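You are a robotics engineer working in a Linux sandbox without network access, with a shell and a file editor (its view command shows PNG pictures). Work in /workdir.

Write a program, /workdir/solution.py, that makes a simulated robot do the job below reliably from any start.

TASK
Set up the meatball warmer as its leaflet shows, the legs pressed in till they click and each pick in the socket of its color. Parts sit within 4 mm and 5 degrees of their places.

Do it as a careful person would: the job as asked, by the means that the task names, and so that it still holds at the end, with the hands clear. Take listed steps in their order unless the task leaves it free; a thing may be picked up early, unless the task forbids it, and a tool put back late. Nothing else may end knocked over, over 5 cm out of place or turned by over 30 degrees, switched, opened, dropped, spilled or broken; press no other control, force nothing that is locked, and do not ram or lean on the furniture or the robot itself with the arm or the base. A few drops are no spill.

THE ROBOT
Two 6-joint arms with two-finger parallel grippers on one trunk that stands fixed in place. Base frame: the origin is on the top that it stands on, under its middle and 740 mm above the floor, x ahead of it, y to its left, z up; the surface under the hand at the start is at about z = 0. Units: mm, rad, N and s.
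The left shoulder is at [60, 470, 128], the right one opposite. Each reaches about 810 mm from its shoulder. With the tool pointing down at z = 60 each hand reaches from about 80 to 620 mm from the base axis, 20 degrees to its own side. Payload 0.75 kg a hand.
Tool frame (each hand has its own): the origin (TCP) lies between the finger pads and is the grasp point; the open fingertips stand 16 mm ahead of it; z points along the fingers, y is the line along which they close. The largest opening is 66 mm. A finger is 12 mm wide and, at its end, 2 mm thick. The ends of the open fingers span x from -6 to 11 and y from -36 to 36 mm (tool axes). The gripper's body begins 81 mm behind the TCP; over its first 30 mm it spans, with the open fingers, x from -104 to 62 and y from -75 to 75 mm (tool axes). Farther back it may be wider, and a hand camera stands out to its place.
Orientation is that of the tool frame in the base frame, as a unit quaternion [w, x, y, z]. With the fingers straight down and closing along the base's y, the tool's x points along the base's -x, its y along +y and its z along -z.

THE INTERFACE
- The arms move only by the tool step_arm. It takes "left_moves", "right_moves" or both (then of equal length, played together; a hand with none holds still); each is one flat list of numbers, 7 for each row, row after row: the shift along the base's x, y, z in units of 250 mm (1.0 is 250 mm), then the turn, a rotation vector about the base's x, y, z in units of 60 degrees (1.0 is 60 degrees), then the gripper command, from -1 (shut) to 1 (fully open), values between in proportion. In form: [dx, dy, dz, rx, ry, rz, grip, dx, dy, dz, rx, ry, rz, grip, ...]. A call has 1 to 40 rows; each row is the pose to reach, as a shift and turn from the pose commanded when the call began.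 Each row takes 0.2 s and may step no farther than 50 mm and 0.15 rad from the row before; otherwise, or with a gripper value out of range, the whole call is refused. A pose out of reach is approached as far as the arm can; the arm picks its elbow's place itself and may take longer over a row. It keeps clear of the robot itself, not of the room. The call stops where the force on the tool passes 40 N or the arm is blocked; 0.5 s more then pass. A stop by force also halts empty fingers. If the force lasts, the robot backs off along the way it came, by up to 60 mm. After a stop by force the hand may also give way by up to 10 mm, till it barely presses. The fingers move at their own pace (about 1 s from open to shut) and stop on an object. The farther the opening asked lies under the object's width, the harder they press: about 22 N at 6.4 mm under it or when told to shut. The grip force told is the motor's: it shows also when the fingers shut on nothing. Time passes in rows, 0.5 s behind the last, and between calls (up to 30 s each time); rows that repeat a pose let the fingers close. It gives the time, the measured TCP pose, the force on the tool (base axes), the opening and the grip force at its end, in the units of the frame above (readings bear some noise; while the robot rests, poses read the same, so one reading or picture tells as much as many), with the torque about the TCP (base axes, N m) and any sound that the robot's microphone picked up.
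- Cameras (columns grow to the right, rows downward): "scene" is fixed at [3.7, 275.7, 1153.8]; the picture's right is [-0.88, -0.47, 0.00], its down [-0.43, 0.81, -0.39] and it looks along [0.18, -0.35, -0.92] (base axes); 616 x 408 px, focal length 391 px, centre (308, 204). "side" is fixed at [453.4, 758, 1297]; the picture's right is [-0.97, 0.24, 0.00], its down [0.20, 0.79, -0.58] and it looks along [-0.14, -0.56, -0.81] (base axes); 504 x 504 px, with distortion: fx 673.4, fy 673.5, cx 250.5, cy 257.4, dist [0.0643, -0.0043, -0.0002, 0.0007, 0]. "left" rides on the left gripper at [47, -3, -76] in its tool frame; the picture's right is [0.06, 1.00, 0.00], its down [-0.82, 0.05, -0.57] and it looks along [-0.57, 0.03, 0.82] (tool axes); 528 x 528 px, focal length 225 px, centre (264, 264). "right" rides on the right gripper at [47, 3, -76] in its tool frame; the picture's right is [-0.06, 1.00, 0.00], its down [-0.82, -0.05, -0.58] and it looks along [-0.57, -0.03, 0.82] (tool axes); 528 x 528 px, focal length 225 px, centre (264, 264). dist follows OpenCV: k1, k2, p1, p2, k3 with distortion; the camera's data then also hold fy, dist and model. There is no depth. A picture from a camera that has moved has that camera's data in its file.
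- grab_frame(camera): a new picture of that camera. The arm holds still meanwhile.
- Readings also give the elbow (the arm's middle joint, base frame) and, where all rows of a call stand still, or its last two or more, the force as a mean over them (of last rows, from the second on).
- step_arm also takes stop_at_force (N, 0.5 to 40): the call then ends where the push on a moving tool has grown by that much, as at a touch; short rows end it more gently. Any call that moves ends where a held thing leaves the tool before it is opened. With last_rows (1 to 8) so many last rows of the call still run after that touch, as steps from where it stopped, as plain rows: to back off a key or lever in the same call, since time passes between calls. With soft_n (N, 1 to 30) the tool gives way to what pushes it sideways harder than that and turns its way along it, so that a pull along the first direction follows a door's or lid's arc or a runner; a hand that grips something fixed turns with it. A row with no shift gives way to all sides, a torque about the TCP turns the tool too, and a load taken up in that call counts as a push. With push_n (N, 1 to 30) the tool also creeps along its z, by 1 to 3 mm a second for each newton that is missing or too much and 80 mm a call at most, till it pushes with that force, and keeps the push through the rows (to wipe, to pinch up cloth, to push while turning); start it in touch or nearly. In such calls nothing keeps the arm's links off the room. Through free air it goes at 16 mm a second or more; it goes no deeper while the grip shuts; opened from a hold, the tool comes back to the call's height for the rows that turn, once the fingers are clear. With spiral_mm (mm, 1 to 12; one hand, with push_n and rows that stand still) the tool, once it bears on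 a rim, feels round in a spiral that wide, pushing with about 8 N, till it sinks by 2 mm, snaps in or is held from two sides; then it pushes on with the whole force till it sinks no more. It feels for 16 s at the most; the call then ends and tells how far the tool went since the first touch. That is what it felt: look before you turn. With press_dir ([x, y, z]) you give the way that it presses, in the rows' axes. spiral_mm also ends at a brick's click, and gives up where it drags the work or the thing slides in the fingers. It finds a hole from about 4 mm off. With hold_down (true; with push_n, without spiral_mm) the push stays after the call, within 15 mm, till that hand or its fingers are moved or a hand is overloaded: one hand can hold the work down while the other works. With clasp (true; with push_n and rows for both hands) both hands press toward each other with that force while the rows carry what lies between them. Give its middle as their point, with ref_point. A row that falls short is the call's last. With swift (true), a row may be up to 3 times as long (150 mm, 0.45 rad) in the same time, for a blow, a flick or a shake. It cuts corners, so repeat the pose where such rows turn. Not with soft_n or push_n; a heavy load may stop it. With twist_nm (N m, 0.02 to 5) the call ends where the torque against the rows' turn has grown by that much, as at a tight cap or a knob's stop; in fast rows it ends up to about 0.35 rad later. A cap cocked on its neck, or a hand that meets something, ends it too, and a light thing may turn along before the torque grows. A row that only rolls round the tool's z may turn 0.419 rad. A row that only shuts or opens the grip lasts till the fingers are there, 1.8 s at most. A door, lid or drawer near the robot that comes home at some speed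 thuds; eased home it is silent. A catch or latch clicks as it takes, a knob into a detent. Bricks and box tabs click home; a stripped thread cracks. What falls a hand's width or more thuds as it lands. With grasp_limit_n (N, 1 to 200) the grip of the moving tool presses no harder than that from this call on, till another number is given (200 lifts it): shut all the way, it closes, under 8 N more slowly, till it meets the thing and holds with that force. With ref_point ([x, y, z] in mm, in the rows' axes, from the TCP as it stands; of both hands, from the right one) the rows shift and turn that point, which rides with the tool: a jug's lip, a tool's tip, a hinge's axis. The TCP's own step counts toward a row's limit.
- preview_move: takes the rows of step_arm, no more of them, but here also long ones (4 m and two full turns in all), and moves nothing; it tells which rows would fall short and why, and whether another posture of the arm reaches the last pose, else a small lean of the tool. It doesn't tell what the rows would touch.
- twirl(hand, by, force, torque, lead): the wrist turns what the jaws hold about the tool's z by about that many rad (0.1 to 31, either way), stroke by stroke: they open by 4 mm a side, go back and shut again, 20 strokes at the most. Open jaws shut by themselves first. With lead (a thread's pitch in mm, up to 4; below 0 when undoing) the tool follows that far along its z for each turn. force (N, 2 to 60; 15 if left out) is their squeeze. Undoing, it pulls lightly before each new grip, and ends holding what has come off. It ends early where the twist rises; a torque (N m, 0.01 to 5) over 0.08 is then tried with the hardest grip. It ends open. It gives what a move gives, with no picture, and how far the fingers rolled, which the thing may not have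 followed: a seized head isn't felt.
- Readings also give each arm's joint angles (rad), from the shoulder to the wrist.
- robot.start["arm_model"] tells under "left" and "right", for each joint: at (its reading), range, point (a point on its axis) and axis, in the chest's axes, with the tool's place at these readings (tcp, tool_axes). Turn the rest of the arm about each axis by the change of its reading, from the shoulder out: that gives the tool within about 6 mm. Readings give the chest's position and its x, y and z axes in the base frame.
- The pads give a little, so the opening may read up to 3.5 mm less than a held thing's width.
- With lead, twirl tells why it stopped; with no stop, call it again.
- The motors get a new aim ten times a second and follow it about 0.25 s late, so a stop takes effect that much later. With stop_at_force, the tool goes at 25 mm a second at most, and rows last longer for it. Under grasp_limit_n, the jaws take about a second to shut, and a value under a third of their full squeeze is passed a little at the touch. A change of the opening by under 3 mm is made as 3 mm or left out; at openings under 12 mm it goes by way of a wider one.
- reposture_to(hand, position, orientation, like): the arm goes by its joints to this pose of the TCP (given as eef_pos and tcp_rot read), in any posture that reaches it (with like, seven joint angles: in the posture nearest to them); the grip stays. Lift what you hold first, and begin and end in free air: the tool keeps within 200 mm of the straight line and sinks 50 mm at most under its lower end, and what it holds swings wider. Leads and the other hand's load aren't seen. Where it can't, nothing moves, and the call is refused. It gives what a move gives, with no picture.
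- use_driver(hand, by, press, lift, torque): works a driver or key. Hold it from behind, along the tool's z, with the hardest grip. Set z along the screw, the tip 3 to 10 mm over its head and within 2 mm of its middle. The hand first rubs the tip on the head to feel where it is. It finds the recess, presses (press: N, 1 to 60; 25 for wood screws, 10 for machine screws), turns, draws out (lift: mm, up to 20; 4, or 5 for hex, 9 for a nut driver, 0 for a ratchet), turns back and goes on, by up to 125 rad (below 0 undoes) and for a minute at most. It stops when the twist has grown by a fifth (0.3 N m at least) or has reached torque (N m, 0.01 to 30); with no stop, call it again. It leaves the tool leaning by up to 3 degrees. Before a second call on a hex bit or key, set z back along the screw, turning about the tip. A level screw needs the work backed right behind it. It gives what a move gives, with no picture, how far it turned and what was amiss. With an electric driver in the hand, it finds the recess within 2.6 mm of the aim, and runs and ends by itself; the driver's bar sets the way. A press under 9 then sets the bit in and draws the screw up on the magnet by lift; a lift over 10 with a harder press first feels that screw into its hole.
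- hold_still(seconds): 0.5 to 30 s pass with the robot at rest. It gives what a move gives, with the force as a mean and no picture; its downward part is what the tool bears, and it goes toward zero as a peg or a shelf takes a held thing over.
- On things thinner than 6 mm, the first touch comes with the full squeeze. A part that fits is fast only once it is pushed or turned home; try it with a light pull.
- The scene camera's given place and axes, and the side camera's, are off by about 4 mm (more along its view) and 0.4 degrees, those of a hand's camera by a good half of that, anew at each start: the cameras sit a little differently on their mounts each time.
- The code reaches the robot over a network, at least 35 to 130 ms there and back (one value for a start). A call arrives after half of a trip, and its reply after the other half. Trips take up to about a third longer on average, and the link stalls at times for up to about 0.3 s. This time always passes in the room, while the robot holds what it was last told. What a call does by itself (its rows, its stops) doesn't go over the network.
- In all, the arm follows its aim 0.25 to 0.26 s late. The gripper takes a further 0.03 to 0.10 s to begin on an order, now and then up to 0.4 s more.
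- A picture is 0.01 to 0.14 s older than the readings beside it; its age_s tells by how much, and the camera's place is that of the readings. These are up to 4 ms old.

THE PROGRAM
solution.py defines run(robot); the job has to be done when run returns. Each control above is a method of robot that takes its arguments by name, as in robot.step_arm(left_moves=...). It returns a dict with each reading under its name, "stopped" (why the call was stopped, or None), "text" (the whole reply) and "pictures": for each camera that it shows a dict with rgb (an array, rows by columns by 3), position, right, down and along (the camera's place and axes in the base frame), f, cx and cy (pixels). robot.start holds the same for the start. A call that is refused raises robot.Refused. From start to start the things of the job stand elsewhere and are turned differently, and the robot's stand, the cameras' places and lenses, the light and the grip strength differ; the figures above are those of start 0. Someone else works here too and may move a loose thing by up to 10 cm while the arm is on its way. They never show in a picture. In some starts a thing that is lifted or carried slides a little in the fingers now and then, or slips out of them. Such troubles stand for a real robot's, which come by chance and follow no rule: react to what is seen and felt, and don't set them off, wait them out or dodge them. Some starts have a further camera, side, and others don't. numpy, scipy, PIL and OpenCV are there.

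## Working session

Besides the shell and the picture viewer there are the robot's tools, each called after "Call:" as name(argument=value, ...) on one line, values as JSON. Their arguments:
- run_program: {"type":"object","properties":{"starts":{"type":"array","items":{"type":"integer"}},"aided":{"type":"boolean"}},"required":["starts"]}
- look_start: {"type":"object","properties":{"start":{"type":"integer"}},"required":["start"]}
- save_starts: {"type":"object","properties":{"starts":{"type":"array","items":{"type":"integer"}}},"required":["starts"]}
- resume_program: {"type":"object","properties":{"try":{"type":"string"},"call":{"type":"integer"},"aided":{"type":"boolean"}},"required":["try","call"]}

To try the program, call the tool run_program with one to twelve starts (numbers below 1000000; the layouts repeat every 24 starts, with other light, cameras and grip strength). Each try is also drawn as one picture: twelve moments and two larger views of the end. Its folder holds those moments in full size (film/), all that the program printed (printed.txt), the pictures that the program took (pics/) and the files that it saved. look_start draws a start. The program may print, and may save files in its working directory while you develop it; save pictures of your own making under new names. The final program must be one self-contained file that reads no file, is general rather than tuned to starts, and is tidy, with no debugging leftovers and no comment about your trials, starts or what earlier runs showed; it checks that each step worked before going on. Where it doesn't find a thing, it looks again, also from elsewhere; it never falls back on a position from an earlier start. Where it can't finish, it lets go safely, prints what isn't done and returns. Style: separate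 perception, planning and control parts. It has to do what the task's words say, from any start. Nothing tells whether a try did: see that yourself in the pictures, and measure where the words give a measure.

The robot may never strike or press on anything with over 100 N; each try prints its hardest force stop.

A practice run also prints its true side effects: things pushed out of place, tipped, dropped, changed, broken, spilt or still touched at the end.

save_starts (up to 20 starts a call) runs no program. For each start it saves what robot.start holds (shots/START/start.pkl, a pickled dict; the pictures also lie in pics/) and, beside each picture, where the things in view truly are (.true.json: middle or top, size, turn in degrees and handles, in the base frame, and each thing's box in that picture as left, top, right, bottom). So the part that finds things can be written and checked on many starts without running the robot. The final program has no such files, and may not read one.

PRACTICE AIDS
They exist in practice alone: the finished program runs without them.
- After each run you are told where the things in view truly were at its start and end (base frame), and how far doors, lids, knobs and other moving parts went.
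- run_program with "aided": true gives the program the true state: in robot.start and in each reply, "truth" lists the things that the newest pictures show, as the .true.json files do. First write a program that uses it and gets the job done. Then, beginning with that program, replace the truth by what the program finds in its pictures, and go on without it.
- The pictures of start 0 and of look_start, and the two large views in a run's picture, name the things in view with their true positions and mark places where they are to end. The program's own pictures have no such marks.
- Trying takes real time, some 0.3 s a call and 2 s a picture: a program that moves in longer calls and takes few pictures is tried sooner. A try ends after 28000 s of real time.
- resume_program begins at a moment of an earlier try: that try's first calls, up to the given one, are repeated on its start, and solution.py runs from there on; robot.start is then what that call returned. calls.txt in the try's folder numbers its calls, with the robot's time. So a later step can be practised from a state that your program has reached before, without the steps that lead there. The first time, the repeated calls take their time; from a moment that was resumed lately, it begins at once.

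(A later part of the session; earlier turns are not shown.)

```bash
cd /workdir && cat src/e_planning.py
```

```text
# --------------------------------------------------------------------------------------------
# Planning
# --------------------------------------------------------------------------------------------

SIDES = ("left", "right")
OTHER_SIDE = {"left": "right", "right": "left"}
OUTWARD = {"left": 1, "right": -1}
FOREARM_SHAPE = Shape(tubes=[(0, 0, 0, 40, -30, FOREARM)])
FOREARM_SPHERES = np.array([[0, 0, z, 36] for z in range(0, 301, 50)])
LINE_OF_SIGHT = unit(np.array([-0.09, 0, 1]))    # through the middle of a hand camera's free field
FAR = 40.0


class Trouble(Exception):
    """A step did not go as planned."""


@dataclass(eq=False)
class Grasp:
    tool: np.ndarray     # in the part's frame
    width: float
    hover: float         # how far the hand comes down onto it
    cost: float = 0.0
    margin: float = 6.0  # between the part and each finger on the way down

    @property
    def opening(self):
        return self.width + 2 * self.margin


def pinch(middle, lowest, lean, radius=0.0, yaw=0.0):
    """A tool pose whose pads centre on a height and whose tips reach down to another.

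    The fingers close along a line through the part's axis, on a spot at this radius from it.
    """
    depth = (middle - lowest - 5 * abs(np.sin(lean * DEG))) / np.cos(lean * DEG)
    return (pose(axes=rot_z(yaw * DEG)) @ pose([0, radius, middle], tool_axes(0, lean * DEG))
            @ pose([0.085 * depth - 3.6, 0, depth - 16.2]))


def rim_grasps(middle, lowest, radius, yaws, width, hover, leans):
    return [Grasp(pinch(middle, lowest, lean, radius * side, yaw + 90 * side), width, hover, abs(lean - 10) / 60)
            for side, yaw, lean in product((-1, 1), yaws, leans)]


GRASPS = {
    CUPS: [Grasp(pinch(10.5, 6, lean), 45.6, 26, abs(lean - 5) / 40 + (6 - margin) / 6, margin)
           for lean in (-25, -12, 0, 12, 25) for margin in (6, 3.5)],
    TEA_LIGHTS: [Grasp(pinch(16.5, 11.5, lean), 37.8, 26, abs(lean - 5) / 40 + (6 - margin) / 6, margin)
                 for lean in (-25, -12, 0, 12, 25) for margin in (6, 3.5)],
    LEGS: [Grasp(pinch(48, 36, lean), 14.8, 50, abs(lean - 12) / 30) for lean in (0, 12, 24)],
    RINGS: rim_grasps(5.5, 1.8, 51.3, (30, 45, 60, 75, 90), 17.8, 28, (-10, 0, 10, 20, 30)),
    POTS: rim_grasps(58, 45, 56.4, (45, 60, 75, 90, 105, 120, 135), 2.8, 42, (-10, 0, 10, 20, 30)),
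    LIDS: [Grasp(pinch(36, 27, lean), 27.6, 34, abs(lean - 25) / 60) for lean in (10, 25, 40)],
    PICKS: [Grasp(inverse(lying(5.75)) @ pose([89, 0, 0]) @ pinch(6.5, 1.8, lean), 11.5, 30, abs(lean + 30) / 90)
            for lean in (-40, -30, -20, 0, 15, 30)],
}


@dataclass
class Seat:
    """Where a part is to be set down."""
    frame: np.ndarray
    depth: float = 0.0      # how far it sinks in from where it first meets the seat
    clicks: bool = False
    final: bool = True

    def error(self, kind, frame):
        """How far a pose is off, as the largest share of what is allowed."""
        nearest = min(kind.alike(self.frame), key=lambda option: np.linalg.norm(option - frame))
        turn = np.arccos(min(1, frame[:3, 2] @ nearest[:3, 2]))
        if kind.symmetry and kind is not PICKS:
            turn = np.linalg.norm(to_twist(inverse(nearest) @ frame)[3:])
        shift = apply(frame, kind.shape.centre) - apply(nearest, kind.shape.centre)
        return max(np.hypot(*shift[:2]) / 3.2, abs(shift[2]) / 2, turn / (4 * DEG))


@dataclass
class Move:
    grasp: Grasp
    start: np.ndarray
    end: np.ndarray
    cost: float

    @property
    def hover(self):
        tool = self.start @ self.grasp.tool
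        return shifted(tool, way_up(tool) * self.grasp.hover)


def loaded_spheres(width, shape, frame):
    """The hand's spheres, and points for a part that it holds."""
    return np.r_[hand_spheres(width), np.c_[apply(frame, shape.skin), np.zeros(len(shape.skin))]]


def way_up(tool):
    """The direction nearest to up in which the fingers slide past what lies between them."""
    return unit(UP - tool[2, 1] * tool[:3, 1])


def gaps_to(tools, spheres, obstacles):
    """The gap between spheres that ride on the tool and each obstacle, at each tool pose."""
    tools = np.array(tools)
    points = (spheres[:, :3] @ tools[:, :3, :3].transpose(0, 2, 1) + tools[:, None, :3, 3]).reshape(-1, 3)
    radii = np.tile(spheres[:, 3], len(tools))
    gaps = np.full((len(obstacles), len(points)), FAR)
    for row, (shape, frame) in zip(gaps, obstacles):
        near = np.linalg.norm(points - apply(frame, shape.centre), axis=1) < shape.radius + radii + FAR
        if near.any():
            row[near] = np.minimum(shape.distance(apply(inverse(frame), points[near])) - radii[near], FAR)
    return gaps.reshape(len(obstacles), len(tools), -1).min(2)


def clearance(tools, spheres, obstacles):
    return gaps_to(tools, spheres, obstacles).min(0)


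class Planner:
    """Chooses grasps, viewpoints and routes that the arms reach and that touch nothing."""
    TRAVEL_GAP = 14.0
    AWKWARD = 12.0

    def __init__(self, scene, calibration, arms):
        self.scene, self.calibration, self.arms = scene, calibration, arms

    def obstacles(self, side, without=None):
        other = self.arms[OTHER_SIDE[side]]
        return self.scene.obstacles(without) + [(hand_shape(MAX_OPENING), other.tool),
                                                (FOREARM_SHAPE, forearm_frame(other.side, other.joints))]

    def room(self, side, tool):
        """How far a pose keeps the joints from their limits, the wrist from the mast and the elbow from the wall."""
        joints, board = self.calibration.joints(side, tool), self.scene.board
        wrist = tool[:3, 3] - HAND * tool[:3, 2]
        elbow = SHOULDERS[side] + rot_z(joints[0])[:, 0] * UPPER_ARM[2] * np.sin(joints[1])
        return min(joint_room(joints), (np.hypot(*wrist[:2]) - 200) / 200,
                   ((elbow - board[:3, 3]) @ board[:3, 1] - RIGHT_WALL - 45) / 100)

    def handholds(self, side, part, frame, grasp):
        """The ways to have a grasp on a part at a pose, as (cost, the part's pose), the cheapest first."""
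        options, tools = [], []
        for option in part.kind.alike(frame):
            tool = option @ grasp.tool
            way = [shifted(tool, way_up(tool) * grasp.hover * share) for share in (0, 0.3, 1)]
            room = min(self.room(side, way[0]), self.room(side, way[-1])) if tool[2, 2] < -0.2 else 0
            if room > 0.03:
                turn = wrap(heading(-tool[:3, 0]) - heading(tool[:3, 3] - SHOULDERS[side]))
                options.append((3 * max(0, 0.3 - room) + 0.12 * abs(turn), option))
                tools += way
        if not options:
            return []
        gaps = gaps_to(tools, hand_spheres(grasp.opening), self.scene.obstacles(part))
        gaps = gaps.reshape(len(gaps), -1, 3).min(2).T
        return sorted(((cost + (1.5 / (gap + 0.5)).sum(), option) for (cost, option), gap in zip(options, gaps)
                       if gap.min() > 0.3), key=lambda option: option[0])

    def moves(self, side, part, start, end):
        """The ways for one arm to take a part from one pose to another, the cheapest first."""
        moves = []
        for grasp in GRASPS[part.kind]:
            takes = self.handholds(side, part, start, grasp)
            puts = self.handholds(side, part, end, grasp) if takes else []
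            moves += [Move(grasp, frame, puts[0][1], grasp.cost + cost + puts[0][0])
                      for cost, frame in takes[:8:2] if puts]
        return sorted(moves, key=lambda move: move.cost)

    def plan(self, part, seat):
        """An arm, its ways to move a part, and where to: the seat, or a place to take it anew from."""
        options = [(moves[0].cost, side, moves, seat) for side in SIDES
                   if (moves := self.moves(side, part, part.frame, seat.frame))]
        if not any(cost < self.AWKWARD for cost, *_ in options):
            options += self._detours(part, seat)
        for _, side, moves, target in sorted(options, key=lambda option: option[0]):
            if any(self._has_route(side, part, move) for move in moves[:3]):
                return side, moves, target
        raise Trouble(f"no grasp takes the {part} to its place")

    def _detours(self, part, seat):
        for first, second in product(SIDES, SIDES):
            takes = [grasp for grasp in GRASPS[part.kind] if self.handholds(first, part, part.frame, grasp)]
            puts = [grasp for grasp in GRASPS[part.kind] if self.handholds(second, part, seat.frame, grasp)]
            for frame in self._stopovers(part, (first, takes), (second, puts)) if takes and puts else []:
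                there = self.moves(first, part, part.frame, frame)
                onward = self.moves(second, part, frame, seat.frame) if there else []
                if onward:
                    yield there[0].cost + onward[0].cost + 3, first, there, Seat(frame, final=False)

    def _has_route(self, side, part, move):
        start, end = (raised(frame @ move.grasp.tool, 25) for frame in (move.start, move.end))
        spheres = loaded_spheres(move.grasp.width, part.kind.shape, inverse(move.grasp.tool))
        return any(self.routes(side, start, end, spheres, self.scene.obstacles(part)))

    def free_rests(self, part):
        """Poses in which a part could lie on the table or a tray, clear of everything else."""
        shape = part.kind.shape
        for rest, place in product(part.kind.rests, grid((150, 500, 25), (-420, 421, 30))):
            for angle in np.arange(0, 360, 360 if abs(rest[2, 2]) > 0.9 else 30) * DEG:
                frame = pose(axes=rot_z(angle)) @ rest
                frame = shifted(frame, [*(place - apply(frame, shape.centre)[:2]), 0])
                outline = apply(frame, shape.skin)
                heights = self.scene.ground(np.vstack([outline[:, :2] + step for step in spread_round(8, 4)]))
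                if heights.max() == heights.min() < BOARD_TOP:
                    yield raised(frame, heights[0])

    def _stopovers(self, part, *hands, count=25):
        """Free rests where each of the hands has room for one of its grasps."""
        def room(frame):
            return min(max(self.room(side, tool) if tool[2, 2] < -0.3 else -1 for grasp in grasps
                           for tool in (option @ grasp.tool for option in part.kind.alike(frame)))
                       for side, grasps in hands)
        rests = sorted(((room(frame), frame) for frame in self.free_rests(part)), key=lambda rest: -rest[0])
        others = self.scene.others(part)
        skin = np.c_[part.kind.shape.skin, np.zeros(len(part.kind.shape.skin))]
        return list(islice((frame for room, frame in rests if room > 0.03
                            and clearance([frame], skin, others)[0] > 20), count))

    def routes(self, side, start, end, spheres, obstacles, floor=0):
        """Lists of strokes (up, across and down) from one pose to another that stay clear, the lowest first."""
        ends = np.array([start, end])
        end_gaps = clearance(ends, spheres, obstacles)
        beside = clearance([raised(tool, 200) for tool in ends], spheres, obstacles)
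        least_room = min(0, self.room(side, start), self.room(side, end)) - 0.03
        lowest = max(floor, ends[:, 2, 3].min())
        for sweep, height in product(self._sweeps(side, start, end), (0, 12, 25, 40, 60, 85, 115, 150, 200, 260)):
            over_start, over_end = (raised(tool, max(0, lowest + height - tool[2, 3])) for tool in ends)
            strokes = [straight(start, over_start), sweep(over_start, over_end), straight(over_end, end)]
            up, across, down = ([stroke(0)] + waypoints(stroke, 25, 0.2) for stroke in strokes)
            away = np.linalg.norm(np.array(across)[:, None, :2, 3] - ends[:, :2, 3], axis=2)
            needed = np.r_[np.full(len(up), min(end_gaps[0] - 1.5, 4)),
                           np.minimum((beside - 1.5 + 0.2 * away).min(1), self.TRAVEL_GAP),
                           np.full(len(down), min(end_gaps[1] - 1.5, 4))]
            tools = up + across + down
            if (all(self.room(side, tool) > least_room for tool in tools[::2])
                    and (clearance(tools, spheres, obstacles) > needed).all()
                    and self._arm_follows(side, tools, obstacles)):
                yield strokes

    def viewpoints(self, side, target, distance, obstacles, cost):
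        """Tool poses that show a point to the hand camera, the cheapest first."""
        radial = heading(target - SHOULDERS[side])
        offset = self.calibration.mounts[side][:3, 3] + distance * LINE_OF_SIGHT
        options = []
        for turn, lean in product(np.arange(-120, 121, 30) * DEG, np.arange(-30, 61, 15) * DEG):
            axes = tool_axes(radial + turn, lean)
            tool = pose(target - axes @ offset, axes)
            room = self.room(side, tool)
            if room > 0.05:
                options.append((cost(tool) + 0.15 * abs(turn) + max(0, 0.25 - room), tool))
        tools = [tool for _, tool in sorted(options, key=lambda option: option[0])]
        gaps = clearance(tools, hand_spheres(MAX_OPENING), obstacles) if tools else []
        return [tool for tool, gap in zip(tools, gaps) if gap > 20]

    def _arm_follows(self, side, tools, obstacles):
        """Whether the joints run smoothly through these poses, and the forearm stays clear."""
        joints = [self.calibration.joints(side, tool) for tool in tools]
        things = [obstacle for obstacle in obstacles if obstacle[0] is not ROBOT_BODY]
        return (np.abs(np.diff(joints, axis=0)).max() < 0.55
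                and clearance([forearm_frame(side, angles) for angles in joints], FOREARM_SPHERES, things).min() > 10)

    def _sweeps(self, side, start, end):
        """Ways across: straight, by the joints, bowed up or aside, and with the tool turning the long way."""
        def by_joints(first, last):
            first, last = (self.calibration.joints(side, tool) for tool in (first, last))
            return lambda share: self.calibration.tool(side, first + share * (last - first))
        aside = unit(np.cross(UP, end[:3, 3] - start[:3, 3]))
        bows = [0, 45 * aside, -45 * aside, 50 * UP, 50 * (UP + aside), 50 * (UP - aside), 100 * aside, -100 * aside]
        sweeps = [partial(straight, bow=bow) for bow in bows]
        sweeps.insert(1, by_joints)
        if steps_between(start, end, np.inf, 1.5) > 1:
            sweeps += [partial(straight, bow=bow, long_way=True) for bow in bows[:3]]
        return sweeps
```

```bash
cd /workdir && cat src/g_job.py
```

```text
# --------------------------------------------------------------------------------------------
# The job
# --------------------------------------------------------------------------------------------

PADS = pose([3, 0, 10])      # in the tool's frame


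@dataclass
class Load:
    """A part in the fingers."""
    part: Part
    grasp: Grasp
    frame: np.ndarray        # in the tool's frame


class Job:
    ATTEMPTS = 6

    def __init__(self, robot):
        self.robot = robot
        self.calibration = Calibration({side: inverse(reading_pose(robot.start, side))
                                        @ camera_pose(robot.start["pictures"][side]) for side in SIDES})
        self.arms = {side: Arm(robot, side, self.calibration) for side in SIDES}
        self.scene = Scene(self.calibration)
        self.planner = Planner(self.scene, self.calibration, self.arms)
        self.arm = self.arms["left"]      # the one at work; the other is parked
        self.load = None
        self.greys = {side: np.ones(3) for side in SIDES}
        self.sockets = {}

    # ---- getting about

    def travel(self, ends, rest=1, beyond=None):
        """Goes to the first of these tool poses that there is a way to, and on from to the pose beyond it."""
        arm, load = self.arm, self.load
        spheres = loaded_spheres(arm.width, load.part.kind.shape, load.frame) if load else hand_spheres(arm.width)
        obstacles = self.planner.obstacles(arm.side)
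        for index, end in enumerate(ends[:24]):
            onward = [straight(end, beyond[index])] if beyond else []
            for strokes in islice(self.planner.routes(arm.side, arm.tool, end, spheres, obstacles), 0, 9, 3):
                verdict = arm.preview(strokes + onward)
                if "short" not in verdict:
                    arm.follow(strokes, Arm.CARRYING if load else Arm.FAST, rest)
                    return index
                if "no clear posture" in verdict:
                    break
        raise Trouble(f"the {arm.side} arm finds no way")

    def park(self):
        self.travel([pose([290, 440 * OUTWARD[self.arm.side], 230], DOWN)], rest=0)

    def use(self, side):
        if side != self.arm.side:
            self.park()
            self.arm = self.arms[side]

    # ---- looking

    def look(self):
        arm = self.arm
        view = self.calibration.view(arm.side, arm.picture(), arm.width)
        view.grey = self.greys[arm.side]
        if flat_distance(view.tool, self.scene.board) < 200:
            held = [(self.load.part.kind.shape, view.tool @ self.load.frame)] if self.load else []
            self.scene.register(view, held)
        return view

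    def face(self, target, distance, yaw, lean):
        """Shows a point to the hand camera, as nearly as can be from this direction."""
        wanted = tool_axes(heading(target - SHOULDERS[self.arm.side]) + yaw * DEG, lean * DEG)
        self.travel(self.planner.viewpoints(self.arm.side, target, distance, self.planner.obstacles(self.arm.side),
                                            lambda tool: 3 * np.linalg.norm(tool[:3, :3] - wanted)))

    def calibrate(self):
        arm, pictures, readings = self.arm, [], []
        for distance, yaw, lean in ((290, 0, 15), (220, -60, 0), (200, -60, 40), (240, 0, 55), (190, 0, 20),
                                    (260, 60, 40), (200, 80, 10)):
            self.face(apply(self.scene.board, [0, 20 * OUTWARD[arm.side], 20]), distance, yaw, lean)
            pictures.append(arm.picture())
            readings.append(reading_pose(arm.reading, arm.side))
        self.calibration.fit_mount(arm.side, pictures, readings)
        found = sum(self.calibration.learn(self.calibration.view(arm.side, picture, arm.width))
                    for picture in pictures)
        if found < 4:
            raise Trouble(f"the {arm.side} camera does not find the board")
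        views = [self.calibration.view(arm.side, picture, arm.width) for picture in pictures]
        self.greys[arm.side] = board_grey(views, self.scene.board)
        for view in views:
            view.grey = self.greys[arm.side]
        return views

    def survey(self):
        """Views of the arm's side of the table."""
        outward, views = OUTWARD[self.arm.side], []
        for x, y, yaw in ((420, 230, -30), (280, 220, -30), (150, 260, 0), (140, 340, -30), (210, 460, 0),
                          (300, 430, 0), (430, 430, 0)):
            self.face(np.array([x, y * outward, 10]), 290, -yaw * outward, 5)
            views.append(self.look())
        return views

    def inspect(self, target, distance):
        """Two views of a point from different sides."""
        views = []
        for yaw in (-40, 40):
            self.face(target, distance, yaw, 25)
            views.append(self.look())
        return views

    def find(self, parts, views, places=Scene.PLACES):
        for part in parts:
            frame, merit = self.scene.search(part, views, places)
            part.frame = frame if merit > Scene.LEAST_MERIT else None

    def prepare(self):
        board = find_board(View(self.robot.start["pictures"]["scene"]))
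        self.calibration.expect_board(board.frame)
        self.arm = self.arms["right"]
        board_views, views = [], {}
        for side in SIDES:
            self.use(side)
            board_views += self.calibrate()
        self.sockets = socket_colours(board_views, self.scene.board)
        for side in SIDES:
            self.use(side)
            views[side] = self.survey()
        self.scene.trays = [find_tray(views[side], self.scene.board, OUTWARD[side]).frame for side in SIDES]
        for side in SIDES:
            self.find([part for part in self.scene.parts if (part.kind in (POTS, LIDS, RINGS)) == (side == "left")],
                      views[side])

    def locate(self, part):
        """Measures a part from nearby, and searches for it if it is not where it was."""
        if part.frame is None:
            raise Trouble(f"the {part} is not found")
        centre = part.centre
        if np.linalg.norm(centre - SHOULDERS[self.arm.side]) > 650:
            self.use(OTHER_SIDE[self.arm.side])
        if self.arm.opening < MAX_OPENING:
            self.arm.grip(MAX_OPENING)
        views = self.inspect(centre, 135 + part.kind.shape.radius)
        frame, merit = self.scene.identify(part, views, part.frame)
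        if merit < Scene.LEAST_MERIT + 0.1:
            views = self.inspect(centre, 290)
            self.find([part], views, centre[:2] + grid((-130, 131, 4), (-130, 131, 4)))
            raise Trouble(f"the {part} is not where it was")
        part.frame = frame
        return views

    # ---- taking and putting

    def take(self, part, moves, views):
        """Grasps a part in the first of these ways that there is a route to, and lifts it."""
        arm = self.arm
        move = moves[self.travel([move.hover for move in moves],
                                 beyond=[move.start @ move.grasp.tool for move in moves])]
        grasp, view = move.grasp, self.look()
        views = [earlier for earlier in views if earlier.side == arm.side] + [view]
        seen, _ = self.scene.measure(part, views, move.start, spread(1.5, 3))
        if self.scene.measure(part, [view], seen, spread(0.7, 0.7))[1] < Scene.LEAST_MERIT:
            raise Trouble(f"the {part} has been moved")
        part.frame = seen
        tool = inverse(view.correction) @ seen @ grasp.tool
        arm.grip(grasp.opening)
        arm.home_in(shifted(tool, way_up(tool) * 7), way_up(tool), PADS[:3, 3], 1.2)
        arm.go(shifted(tool, way_up(tool) * 2.5))
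        arm.go(tool)
        arm.grip(0)
        if not self.grips(grasp):
            self.let_go(grasp)
            raise Trouble(f"the fingers missed the {part}")
        frame = inverse(view.correction @ arm.tool) @ seen
        frame[1, 3] = inverse(grasp.tool)[1, 3]
        self.load, part.frame = Load(part, grasp, frame), None
        arm.go(raised(arm.tool, 20))

    def grips(self, grasp):
        return -4.5 < self.arm.width - grasp.width < 2.5 and self.arm.width > 0.3

    def let_go(self, grasp):
        arm = self.arm
        if self.load:
            self.load.part.frame, self.load = arm.tool @ self.load.frame, None
        arm.relax()
        arm.grip(grasp.opening)
        arm.go(shifted(arm.tool, way_up(arm.tool) * (grasp.hover + 15)))

    def measure_load(self):
        """Looks how the part lies in the fingers; gives the view."""
        load, view = self.load, self.look()
        fits = [self.scene.measure(load.part, [view], view.tool @ load.frame, doubt, inverse(load.frame) @ PADS)
                for doubt in (spread([0.7, 0.4, 0.7], [0.8, 1.5, 0.8]), spread([3, 0.6, 3], [2, 8, 2]))]
        frame, merit = fits[int(fits[1][1] > fits[0][1] + 0.03)]
        if merit > Scene.LEAST_MERIT:
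            load.frame = inverse(view.tool) @ frame
        return view

    def put(self, seat):
        """Sets the part in the fingers down on a seat."""
        arm, load = self.arm, self.load
        part, grasp = load.part, load.grasp
        held = Grasp(inverse(load.frame), grasp.width, grasp.hover, margin=grasp.margin)
        goals = [frame for _, frame in self.planner.handholds(arm.side, part, seat.frame, held)
                 or self.planner.handholds(arm.side, part, seat.frame, grasp)]
        goal = goals[self.travel([raised(goal, seat.depth + 16) @ inverse(load.frame) for goal in goals])]
        for _ in range(3):
            view = self.measure_load()
            seated = inverse(view.correction) @ goal @ inverse(load.frame)
            arm.home_in(raised(seated, seat.depth + 2), UP, load.frame[:3, 3], 0.6)
            if self.lower(seated, seat):
                break
            arm.go(raised(seated, seat.depth + 16))
        else:
            raise Trouble(f"the {part} does not go into its place")
        if seat.clicks:
            self.press(seated)
        self.let_go(grasp)

    def lower(self, seated, seat):
        """Sinks the part into its seat; tells whether it went in."""
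        last = 4 if seat.clicks else -1.2
        for height in np.linspace(seat.depth + 2, last, int((seat.depth + 2 - last) / 6) + 2)[1:]:
            self.arm.go(raised(seated, height), touching=True)
            if self.arm.tool[2, 3] - seated[2, 3] > max(height, 0) + 2.5:
                return False
        return True

    def press(self, seated):
        arm = self.arm
        for height in np.arange(0, -31, -3):
            arm.go(raised(seated, height), touching=True)
            if "click" in arm.reading["text"]:
                break

    # ---- the steps

    def assemble(self, part, seat):
        """Brings a part into its seat and makes sure that it is there."""
        for _ in range(self.ATTEMPTS):
            try:
                views = self.locate(part)
                if seat.error(part.kind, part.frame) < 1:
                    part.placed = True
                    return
                side, moves, target = self.planner.plan(part, seat)
                if side != self.arm.side:
                    self.use(side)
                    views = self.locate(part)
                self.take(part, moves, views)
                self.put(target)
            except Trouble as trouble:
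                print(trouble)
                if self.load:
                    self.let_go(self.load.grasp)
        raise Trouble(f"the {part} is not in its place")

    def next_part(self, kind, colour=None):
        return next(part for part in self.scene.parts
                    if part.kind is kind and not part.placed and colour in (None, part.colour))

    def seat(self, place, height, depth, clicks=False):
        return Seat(self.scene.board @ pose([*place, height]), depth, clicks)

    def place_of(self, part):
        return apply(inverse(self.scene.board), part.frame[:3, 3])[:2]

    def set_up(self):
        def fit(kind, seat, colour=None):
            part = self.next_part(kind, colour)
            self.assemble(part, seat)
            return part

        cups = [fit(CUPS, self.seat(place, 21, 3.3)) for place in CUP_SEATS]
        for cup in cups:
            fit(TEA_LIGHTS, self.seat(self.place_of(cup), 25.3, 9.3))
        for place in sorted(LEG_SEATS, key=lambda place: -place[1]):
            fit(LEGS, self.seat(place, 23.9, 10.5, clicks=True))
        ring = fit(RINGS, self.seat((0, 0), 86.4, 8))
        pot = fit(POTS, self.seat(self.place_of(ring), 86.4, 9))
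        fit(LIDS, self.seat(self.place_of(pot), 148.4, 7))
        for colour, place in self.sockets.items():
            fit(PICKS, self.seat(place, 22, 26.5), colour)


def run(robot):
    job = Job(robot)
    try:
        job.prepare()
        job.set_up()
    except Trouble as trouble:
        print(f"Not done: {trouble}.")
    job.park()
```

```bash
cd /workdir && cat src/a_geometry.py src/b_shapes.py
```

```text
"""Sets up the meatball warmer: cups, tea lights, legs, ring, pot, lid and picks, in that order.

Both arms are first calibrated against the warmer's board. Every part is then found by fitting a
model of its edges to the hand cameras' pictures, taken with a planned grasp, measured again in
the fingers, set into its place and checked there.

Lengths are in mm. A pose is a 4 x 4 matrix; a twist is a shift followed by a rotation vector.
"""
from dataclasses import dataclass, field
from functools import cached_property, partial
from itertools import islice, product

import cv2
import numpy as np
from scipy.optimize import least_squares, linear_sum_assignment
from scipy.spatial.transform import Rotation

# --------------------------------------------------------------------------------------------
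# Geometry and kinematics
# --------------------------------------------------------------------------------------------

DEG = np.pi / 180
UP = np.array([0.0, 0.0, 1.0])
DOWN = np.diag([-1.0, 1.0, -1.0])


def rot_x(angle):
    c, s = np.cos(angle), np.sin(angle)
    return np.array([[1.0, 0, 0], [0, c, -s], [0, s, c]])


def rot_y(angle):
    c, s = np.cos(angle), np.sin(angle)
    return np.array([[c, 0, s], [0, 1.0, 0], [-s, 0, c]])


def rot_z(angle):
    c, s = np.cos(angle), np.sin(angle)
    return np.array([[c, -s, 0], [s, c, 0], [0, 0, 1.0]])


def rotation(vector):
    return cv2.Rodrigues(np.array(vector, float))[0]


def rotation_vector(matrix):
    return Rotation.from_matrix(matrix).as_rotvec()


def pose(position=(0, 0, 0), axes=np.eye(3)):
    result = np.eye(4)
    result[:3, :3], result[:3, 3] = axes, position
    return result


def inverse(frame):
    return pose(-frame[:3, 3] @ frame[:3, :3], frame[:3, :3].T)


def apply(frame, points):
    return np.asarray(points, float) @ frame[:3, :3].T + frame[:3, 3]


def from_twist(twist):
    return pose(twist[:3], rotation(twist[3:]))


def to_twist(frame):
    return np.r_[frame[:3, 3], rotation_vector(frame[:3, :3])]


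def shifted(frame, shift):
    return pose(frame[:3, 3] + shift, frame[:3, :3])


def raised(frame, height):
    return shifted(frame, UP * height)


def turned(frame, angle):
    """The frame turned about its own z."""
    return frame @ pose(axes=rot_z(angle))


def unit(vector):
    return vector / (np.linalg.norm(vector, axis=-1, keepdims=True) + 1e-12)


def wrap(angle, period=2 * np.pi):
    return (angle + period / 2) % period - period / 2


def heading(vector):
    return np.arctan2(vector[1], vector[0])


def tilt_of(frame):
    return np.arccos(np.clip(frame[2, 2], -1, 1))


def swing(start, end):
    """The smallest rotation that takes one direction into another."""
    axis = np.cross(start, end)
    return rotation(unit(axis) * np.arctan2(np.linalg.norm(axis), start @ end))


def levelled(frame):
    return pose(frame[:3, 3], swing(frame[:3, 2], UP) @ frame[:3, :3])


def flat_distance(a, b):
    return np.linalg.norm(a[:2, 3] - b[:2, 3])


def tool_axes(yaw, lean=0.0):
    """Fingers down, then leaning away from the hand camera, towards the heading yaw."""
    return rot_z(yaw) @ rot_y(-lean) @ DOWN


SHOULDERS = {"left": np.array([60.0, 470, 128]), "right": np.array([60.0, -470, 128])}
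UPPER_ARM = np.array([60.0, 0, 300])
FOREARM, HAND = 300.0, 199.8
MAX_OPENING = 66.0
# Narrower than the true ranges: clear of the stops, the stretched elbow and the straight wrist.
JOINT_LOW = np.array([-1.6, -1.7, 0.45, -2.9, 0.25, -2.95])
JOINT_HIGH = np.array([1.6, 1.15, 3.0, 2.9, 2.1, 2.95])


def forward(side, joints):
    """The tool's pose at these six joint angles."""
    upper = rot_z(joints[0]) @ rot_y(joints[1])
    fore = upper @ rot_y(joints[2])
    axes = fore @ rot_z(joints[3]) @ rot_y(joints[4]) @ rot_z(joints[5])
    return pose(SHOULDERS[side] + upper @ UPPER_ARM + FOREARM * fore[:, 2] + HAND * axes[:, 2], axes)


def solve_joints(side, tool):
    """Joint angles for a tool pose, elbow up; the arm is stretched where the pose is too far."""
    wrist = tool[:3, 3] - HAND * tool[:3, 2] - SHOULDERS[side]
    upper, kink = np.linalg.norm(UPPER_ARM), np.arctan2(UPPER_ARM[0], UPPER_ARM[2])
    bend = np.arccos(np.clip((wrist @ wrist - upper**2 - FOREARM**2) / (2 * upper * FOREARM), -1, 1))
    waist = heading(wrist)
    shoulder = (np.arctan2(np.hypot(wrist[0], wrist[1]), wrist[2]) - kink
                - np.arctan2(FOREARM * np.sin(bend), upper + FOREARM * np.cos(bend)))
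    rest = (rot_z(waist) @ rot_y(shoulder + bend + kink)).T @ tool[:3, :3]
    return np.array([waist, shoulder, bend + kink, heading(rest[:, 2]),
                     np.arccos(np.clip(rest[2, 2], -1, 1)), np.arctan2(rest[2, 1], -rest[2, 0])])


def joint_room(joints):
    """How far the joints are from the nearest of their limits; below zero, beyond one."""
    return min((joints - JOINT_LOW).min(), (JOINT_HIGH - joints).min())


def forearm_frame(side, joints):
    """A frame at the elbow whose z runs along the forearm."""
    upper = rot_z(joints[0]) @ rot_y(joints[1])
    return pose(SHOULDERS[side] + upper @ UPPER_ARM, upper @ rot_y(joints[2]))


def straight(start, end, bow=0.0, long_way=False):
    """A stroke: a pose for each share of the way, from 0 to 1. Its middle is shifted by bow."""
    turn = rotation_vector(end[:3, :3] @ start[:3, :3].T)
    turn = turn - 2 * np.pi * unit(turn) * long_way
    return lambda share: pose(start[:3, 3] + share * (end[:3, 3] - start[:3, 3]) + bow * np.sin(np.pi * share),
                              rotation(share * turn) @ start[:3, :3])


def steps_between(a, b, shift, turn):
    """How many steps of this size it takes from one pose to another."""
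    angle = np.arccos(np.clip((np.sum(a[:3, :3] * b[:3, :3]) - 1) / 2, -1, 1))
    return max(np.linalg.norm(a[:3, 3] - b[:3, 3]) / shift, angle / turn)


def waypoints(stroke, shift, turn):
    """Poses along a stroke that begin and end gently and lie no farther apart than given."""
    rough = [stroke(share) for share in np.linspace(0, 1, 7)]
    count = int(np.ceil(9 * max(steps_between(a, b, shift, turn) for a, b in zip(rough, rough[1:])) - 1e-3))
    return [stroke(share**2 * (3 - 2 * share)) for share in np.linspace(0, 1, count + 1)[1:]]


# --------------------------------------------------------------------------------------------
# Perception: models of the parts
# --------------------------------------------------------------------------------------------

def edge_circle(x, y, z, radius, contrast=0):
    """Edge samples (point, tangent, contrast); contrast is 1 if brighter inside, -1 if darker."""
    count = int(np.clip(radius * 2.2, 8, 64))
    angle = (np.arange(count) + 0.5) * 2 * np.pi / count
    c, s, zero = np.cos(angle), np.sin(angle), np.zeros(count)
    return np.c_[x + radius * c, y + radius * s, zero + z, -s, c, zero, zero + contrast]


def edge_line(start, end, count=None):
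    start, end = np.array(start, float), np.array(end, float)
    count = count or int(np.clip(np.linalg.norm(end - start) / 3.5, 2, 20))
    along = (np.arange(count)[:, None] + 0.5) / count
    return np.c_[start + along * (end - start), np.tile(unit(end - start), (count, 1)), np.zeros(count)]


def disc_points(z, radii, count=12):
    angle = np.arange(count) * 2 * np.pi / count
    return np.vstack([np.c_[r * np.cos(angle + k), r * np.sin(angle + k), np.full(count, z)]
                      for k, r in enumerate(radii)])


def spread_round(radius, count):
    return [radius * rot_z(2 * np.pi * k / count)[:2, 0] for k in range(count)]


@dataclass(eq=False)
class Shape:
    """A rigid thing as the cameras see it, in its own frame."""
    lines: list = field(default_factory=list)   # edge samples that don't depend on the viewpoint
    tubes: list = field(default_factory=list)   # upright: x, y, inner and outer radius, bottom, top
    boxes: list = field(default_factory=list)   # lowest and highest corner

    def edges(self, eye):
        """The edge samples that can be seen from a point."""
        samples = list(self.lines)
        for tube in self.tubes:
            samples += self._flanks(tube, eye)
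        for low, high in self.boxes:
            samples += self._box_edges(np.array(low, float), np.array(high, float), eye)
        samples = np.vstack(samples)
        return samples[~self.hides(samples[:, :3], eye)]

    def hides(self, points, eye, slack=0.35):
        """Which points the thing covers, seen from the eye."""
        hidden = np.zeros(len(points), bool)
        rays = eye - points + 1e-9
        for x, y, inner, outer, bottom, top in self.tubes:
            ends = (np.array([[bottom + slack], [top - slack]]) - points[:, 2]) / rays[:, 2]
            enter, leave = np.sort(np.clip(ends, 0, 1), axis=0)
            offset, flat = points[:, :2] - [x, y], rays[:, :2]
            nearest = np.clip(-(offset * flat).sum(1) / (flat * flat).sum(1), enter, leave)
            near, first, last = (np.linalg.norm(offset + t[:, None] * flat, axis=1)
                                 for t in (nearest, enter, leave))
            through_wall = np.maximum(first, last) > inner + slack if inner else True
            hidden |= (leave > enter) & (near < outer - slack) & through_wall
        for low, high in self.boxes:
            a, b = (np.add(low, slack) - points) / rays, (np.subtract(high, slack) - points) / rays
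            hidden |= np.maximum(np.minimum(a, b).max(1), 0) < np.minimum(np.maximum(a, b).min(1), 1)
        return hidden

    def distance(self, points):
        """How far each point is from the thing; below zero inside it."""
        gaps = []
        for x, y, inner, outer, bottom, top in self.tubes:
            radius = np.hypot(points[:, 0] - x, points[:, 1] - y)
            gaps.append([np.maximum(radius - outer, inner - radius if inner else -outer),
                         np.maximum(bottom - points[:, 2], points[:, 2] - top), np.full(len(points), -1e3)])
        for low, high in self.boxes:
            gaps.append(np.maximum(low - points, points - high).T)
        gaps = np.array(gaps)
        return (np.sqrt((np.maximum(gaps, 0)**2).sum(1)) + np.minimum(gaps.max(1), 0)).min(0)

    @cached_property
    def skin(self):
        """Points spread over the thing's outside."""
        points = [edge_circle(x, y, z, outer)[::2, :3] for x, y, _, outer, bottom, top in self.tubes
                  for z in np.linspace(bottom, top, 2 + int((top - bottom) / 25))]
        for low, high in self.boxes:
            points.append(list(product(*(np.linspace(a, b, 3) for a, b in zip(low, high)))))
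        return np.vstack(points)

    @cached_property
    def centre(self):
        return (self.skin.min(0) + self.skin.max(0)) / 2

    @cached_property
    def radius(self):
        return np.linalg.norm(self.skin - self.centre, axis=1).max()

    @staticmethod
    def _flanks(tube, eye):
        x, y, _, radius, bottom, top = tube
        offset = eye[:2] - [x, y]
        distance = np.linalg.norm(offset)
        if top - bottom < 8 or distance < 1.3 * radius:
            return []
        angles = heading(offset) + np.arccos(radius / distance) * np.array([-1, 1])
        return [edge_line([*foot, bottom + 1], [*foot, top - 1])
                for foot in np.c_[x + radius * np.cos(angles), y + radius * np.sin(angles)]]

    @staticmethod
    def _box_edges(low, high, eye):
        lines = []
        facing, corner = np.array([eye < low, eye > high]), np.array([low, high])
        for along, a, b in ((0, 1, 2), (1, 2, 0), (2, 0, 1)):
            for i, j in ((0, 0), (0, 1), (1, 0), (1, 1)):
                if facing[i, a] != facing[j, b]:
                    ends = corner.copy()
                    ends[:, a], ends[:, b] = corner[i, a], corner[j, b]
                    lines.append(edge_line(*ends))
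        return lines


def finger_shape(opening):
    """The outlines of both fingertips, in the tool's frame."""
    lines = []
    for side in (-1, 1):
        tip, toe, heel, back = (np.array([[8.6, 1.5, 16.05], [-1.4, 0, 16.2], [-26.3, 6.9, -52.3],
                                          [15.5, 17.7, -19.7]]) + [0, opening / 2, 0]) * [1, side, 1]
        end = np.array([tip[0], toe[1], tip[2]])
        lines += [edge_line(toe + 0.05 * (heel - toe), toe + 0.8 * (heel - toe)),
                  edge_line(tip + 0.08 * (back - tip), back, 20),
                  edge_line(end + 0.15 * (toe - end), toe + 0.15 * (end - toe), 6)]
    return Shape(lines)


def hand_shape(opening):
    """Boxes round the fingers, the gripper's body, its camera and the wrist."""
    boxes = [((-25, -75, -105), (30, 75, -75)), ((30, -25, -100), (62, 25, -66)),
             ((-108, -25, -140), (-25, 25, -95)), ((-32, -32, -230), (32, 32, -105))]
    for front, back in ((0, 7), (7, 18), (18, 36), (36, 62), (62, 91)):
        low, high = max(-1.4 - 0.37 * back, -30), min(8.6 + 0.2 * back, 26)
        inside, outside = opening / 2, opening / 2 + min(1.5 + 0.45 * back, 24)
        boxes += [((low, inside, 16.2 - back), (high, outside, 16.2 - front)),
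                  ((low, -outside, 16.2 - back), (high, -inside, 16.2 - front))]
    return Shape(boxes=boxes)


def hand_spheres(opening):
    """Spheres (x, y, z, radius) that fill the hand, its bulky end with room to spare."""
    spheres = [[x, y, -92, 24] for x in (-10, 15) for y in (-58, -25, 25, 58)]
    spheres += [[50, -10, -80, 24], [50, 10, -80, 24], [-84, 0, -122, 34], [-45, 0, -122, 34]]
    spheres += [[0, 0, z, 40] for z in (-140, -180, -215)]
    for back in (1, 3.5, 7, 11, 16, 23, 32, 43, 56, 72):
        radius = min(0.75 + 0.24 * back, 12)
        across = np.linspace(-1.6 - 0.37 * back + radius, 8.8 + 0.2 * back - radius, 3)
        spheres += [[x, side * (opening / 2 + radius), 16.2 - back, radius] for x in across for side in (-1, 1)]
    return np.array(spheres)


# The board's frame: on the table under its middle, x away from the lettering.
BOARD_HALF, BOARD_TOP = np.array([89.8, 134.8]), 20.0
CUP_SEATS = [np.array([8.0, y]) for y in (27, -27)]
LEG_SEATS, LEG_SOCKET_TOP = spread_round(66, 3), 34.4
PICK_SEATS, PICK_SOCKET_TOP = [np.array([x, y]) for y in (-115.0, 115.0) for x in (55, 0, -55)], 48.5


def board_shape():
    corners = [[*(BOARD_HALF * sign), BOARD_TOP] for sign in ((1, 1), (-1, 1), (-1, -1), (1, -1))]
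    shape = Shape([edge_line(corners[k - 1], corners[k]) for k in range(4)])
    for seat in CUP_SEATS:
        shape.lines += [edge_circle(*seat, 24.3, 26.45, 1)[::2], edge_circle(*seat, 24.3, 24.4, -1)[::2]]
    for seat in LEG_SEATS:
        shape.lines += [edge_circle(*seat, LEG_SOCKET_TOP, 9.3, 1), edge_circle(*seat, 33.5, 4.7, -1)]
        shape.tubes.append((*seat, 4.7, 9.3, 27, LEG_SOCKET_TOP))
    for seat in PICK_SEATS:
        shape.lines += [edge_circle(*seat, PICK_SOCKET_TOP, 8.4), edge_circle(*seat, 46.4, 2.3, -1)]
        shape.tubes.append((*seat, 5.5, 8.4, BOARD_TOP, PICK_SOCKET_TOP))
    return shape


BOARD = board_shape()

TRAY_HALF, TRAY_TOP = np.array([164.0, 128.8]), 10.0
TRAY = Shape([edge_line([*(TRAY_HALF * a), TRAY_TOP], [*(TRAY_HALF * b), TRAY_TOP], 40)
              for a, b in (((1, 1), (-1, 1)), ((-1, 1), (-1, -1)), ((-1, -1), (1, -1)))])

CUP = Shape([edge_circle(0, 0, z, radius) for z, radius in ((13.6, 22.9), (11.5, 19.9), (4.3, 19.9), (0.3, 22.8))],
            [(0, 0, 19.9, 22.8, 6, 13.5), (0, 0, 19.9, 22.8, 0, 7), (0, 0, 0, 22.8, 0, 4.2)])
TEA_LIGHT = Shape([edge_circle(0, 0, 20.6, 18.9), edge_circle(0, 0, 0, 18.9)], [(0, 0, 0, 18.9, 0, 20.6)])
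LEG = Shape([edge_circle(0, 0, z, radius) for z, radius in ((70.6, 2), (62.5, 7.4), (10.5, 7.4))],
            [(0, 0, 0, 3.3, 61, 70), (0, 0, 0, 7.4, 10.5, 62.5), (0, 0, 0, 4.2, 0, 11)])
LID = Shape([edge_circle(0, 0, z, radius) for z, radius in ((9.1, 58.85), (42.4, 12), (30.3, 13.8))],
            [(0, 0, 0, 13.8, 30, 40.5), (0, 0, 0, 58.5, 7, 9), (0, 0, 0, 53, 0, 7), (0, 0, 0, 42, 9, 15),
             (0, 0, 0, 24, 15, 21)])
POT = Shape([edge_circle(0, 0, 69.2, 57.5, 1), edge_circle(0, 0, 69.2, 55, -1), edge_circle(0, 0, 9.7, 56.9)],
            [(0, 0, 55, 57.8, 10, 69), (0, 0, 0, 56.8, 9.7, 12), (0, 0, 0, 41, 0, 7)],
            [((57, -15.6, 51), (77.8, 15.6, 60)), ((-77.8, -15.6, 51), (-57, 15.6, 60))])
PICK = Shape([], [(0, 0, 0, 1.6, 2, 76)], [((-5.75, -5.75, 75), (5.75, 5.75, 124.3))])


def ring_shape():
    shape = Shape([edge_circle(0, 0, z, radius) for z, radius in ((9, 60.25), (9, 43.8), (1.9, 42.4), (0, 60.25))],
                  [(0, 0, 42.4, 60.2, 0, 7.5)])
    for lug in LEG_SEATS:
        rim = edge_circle(*lug, 8.8, 10.3)
        shape.lines += [rim[np.linalg.norm(rim[:, :2], axis=1) > 61], edge_circle(*lug, 8.8, 5.7)]
        shape.tubes.append((*lug, 4.2, 10.3, 0, 7.5))
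    return shape


RING = ring_shape()
```

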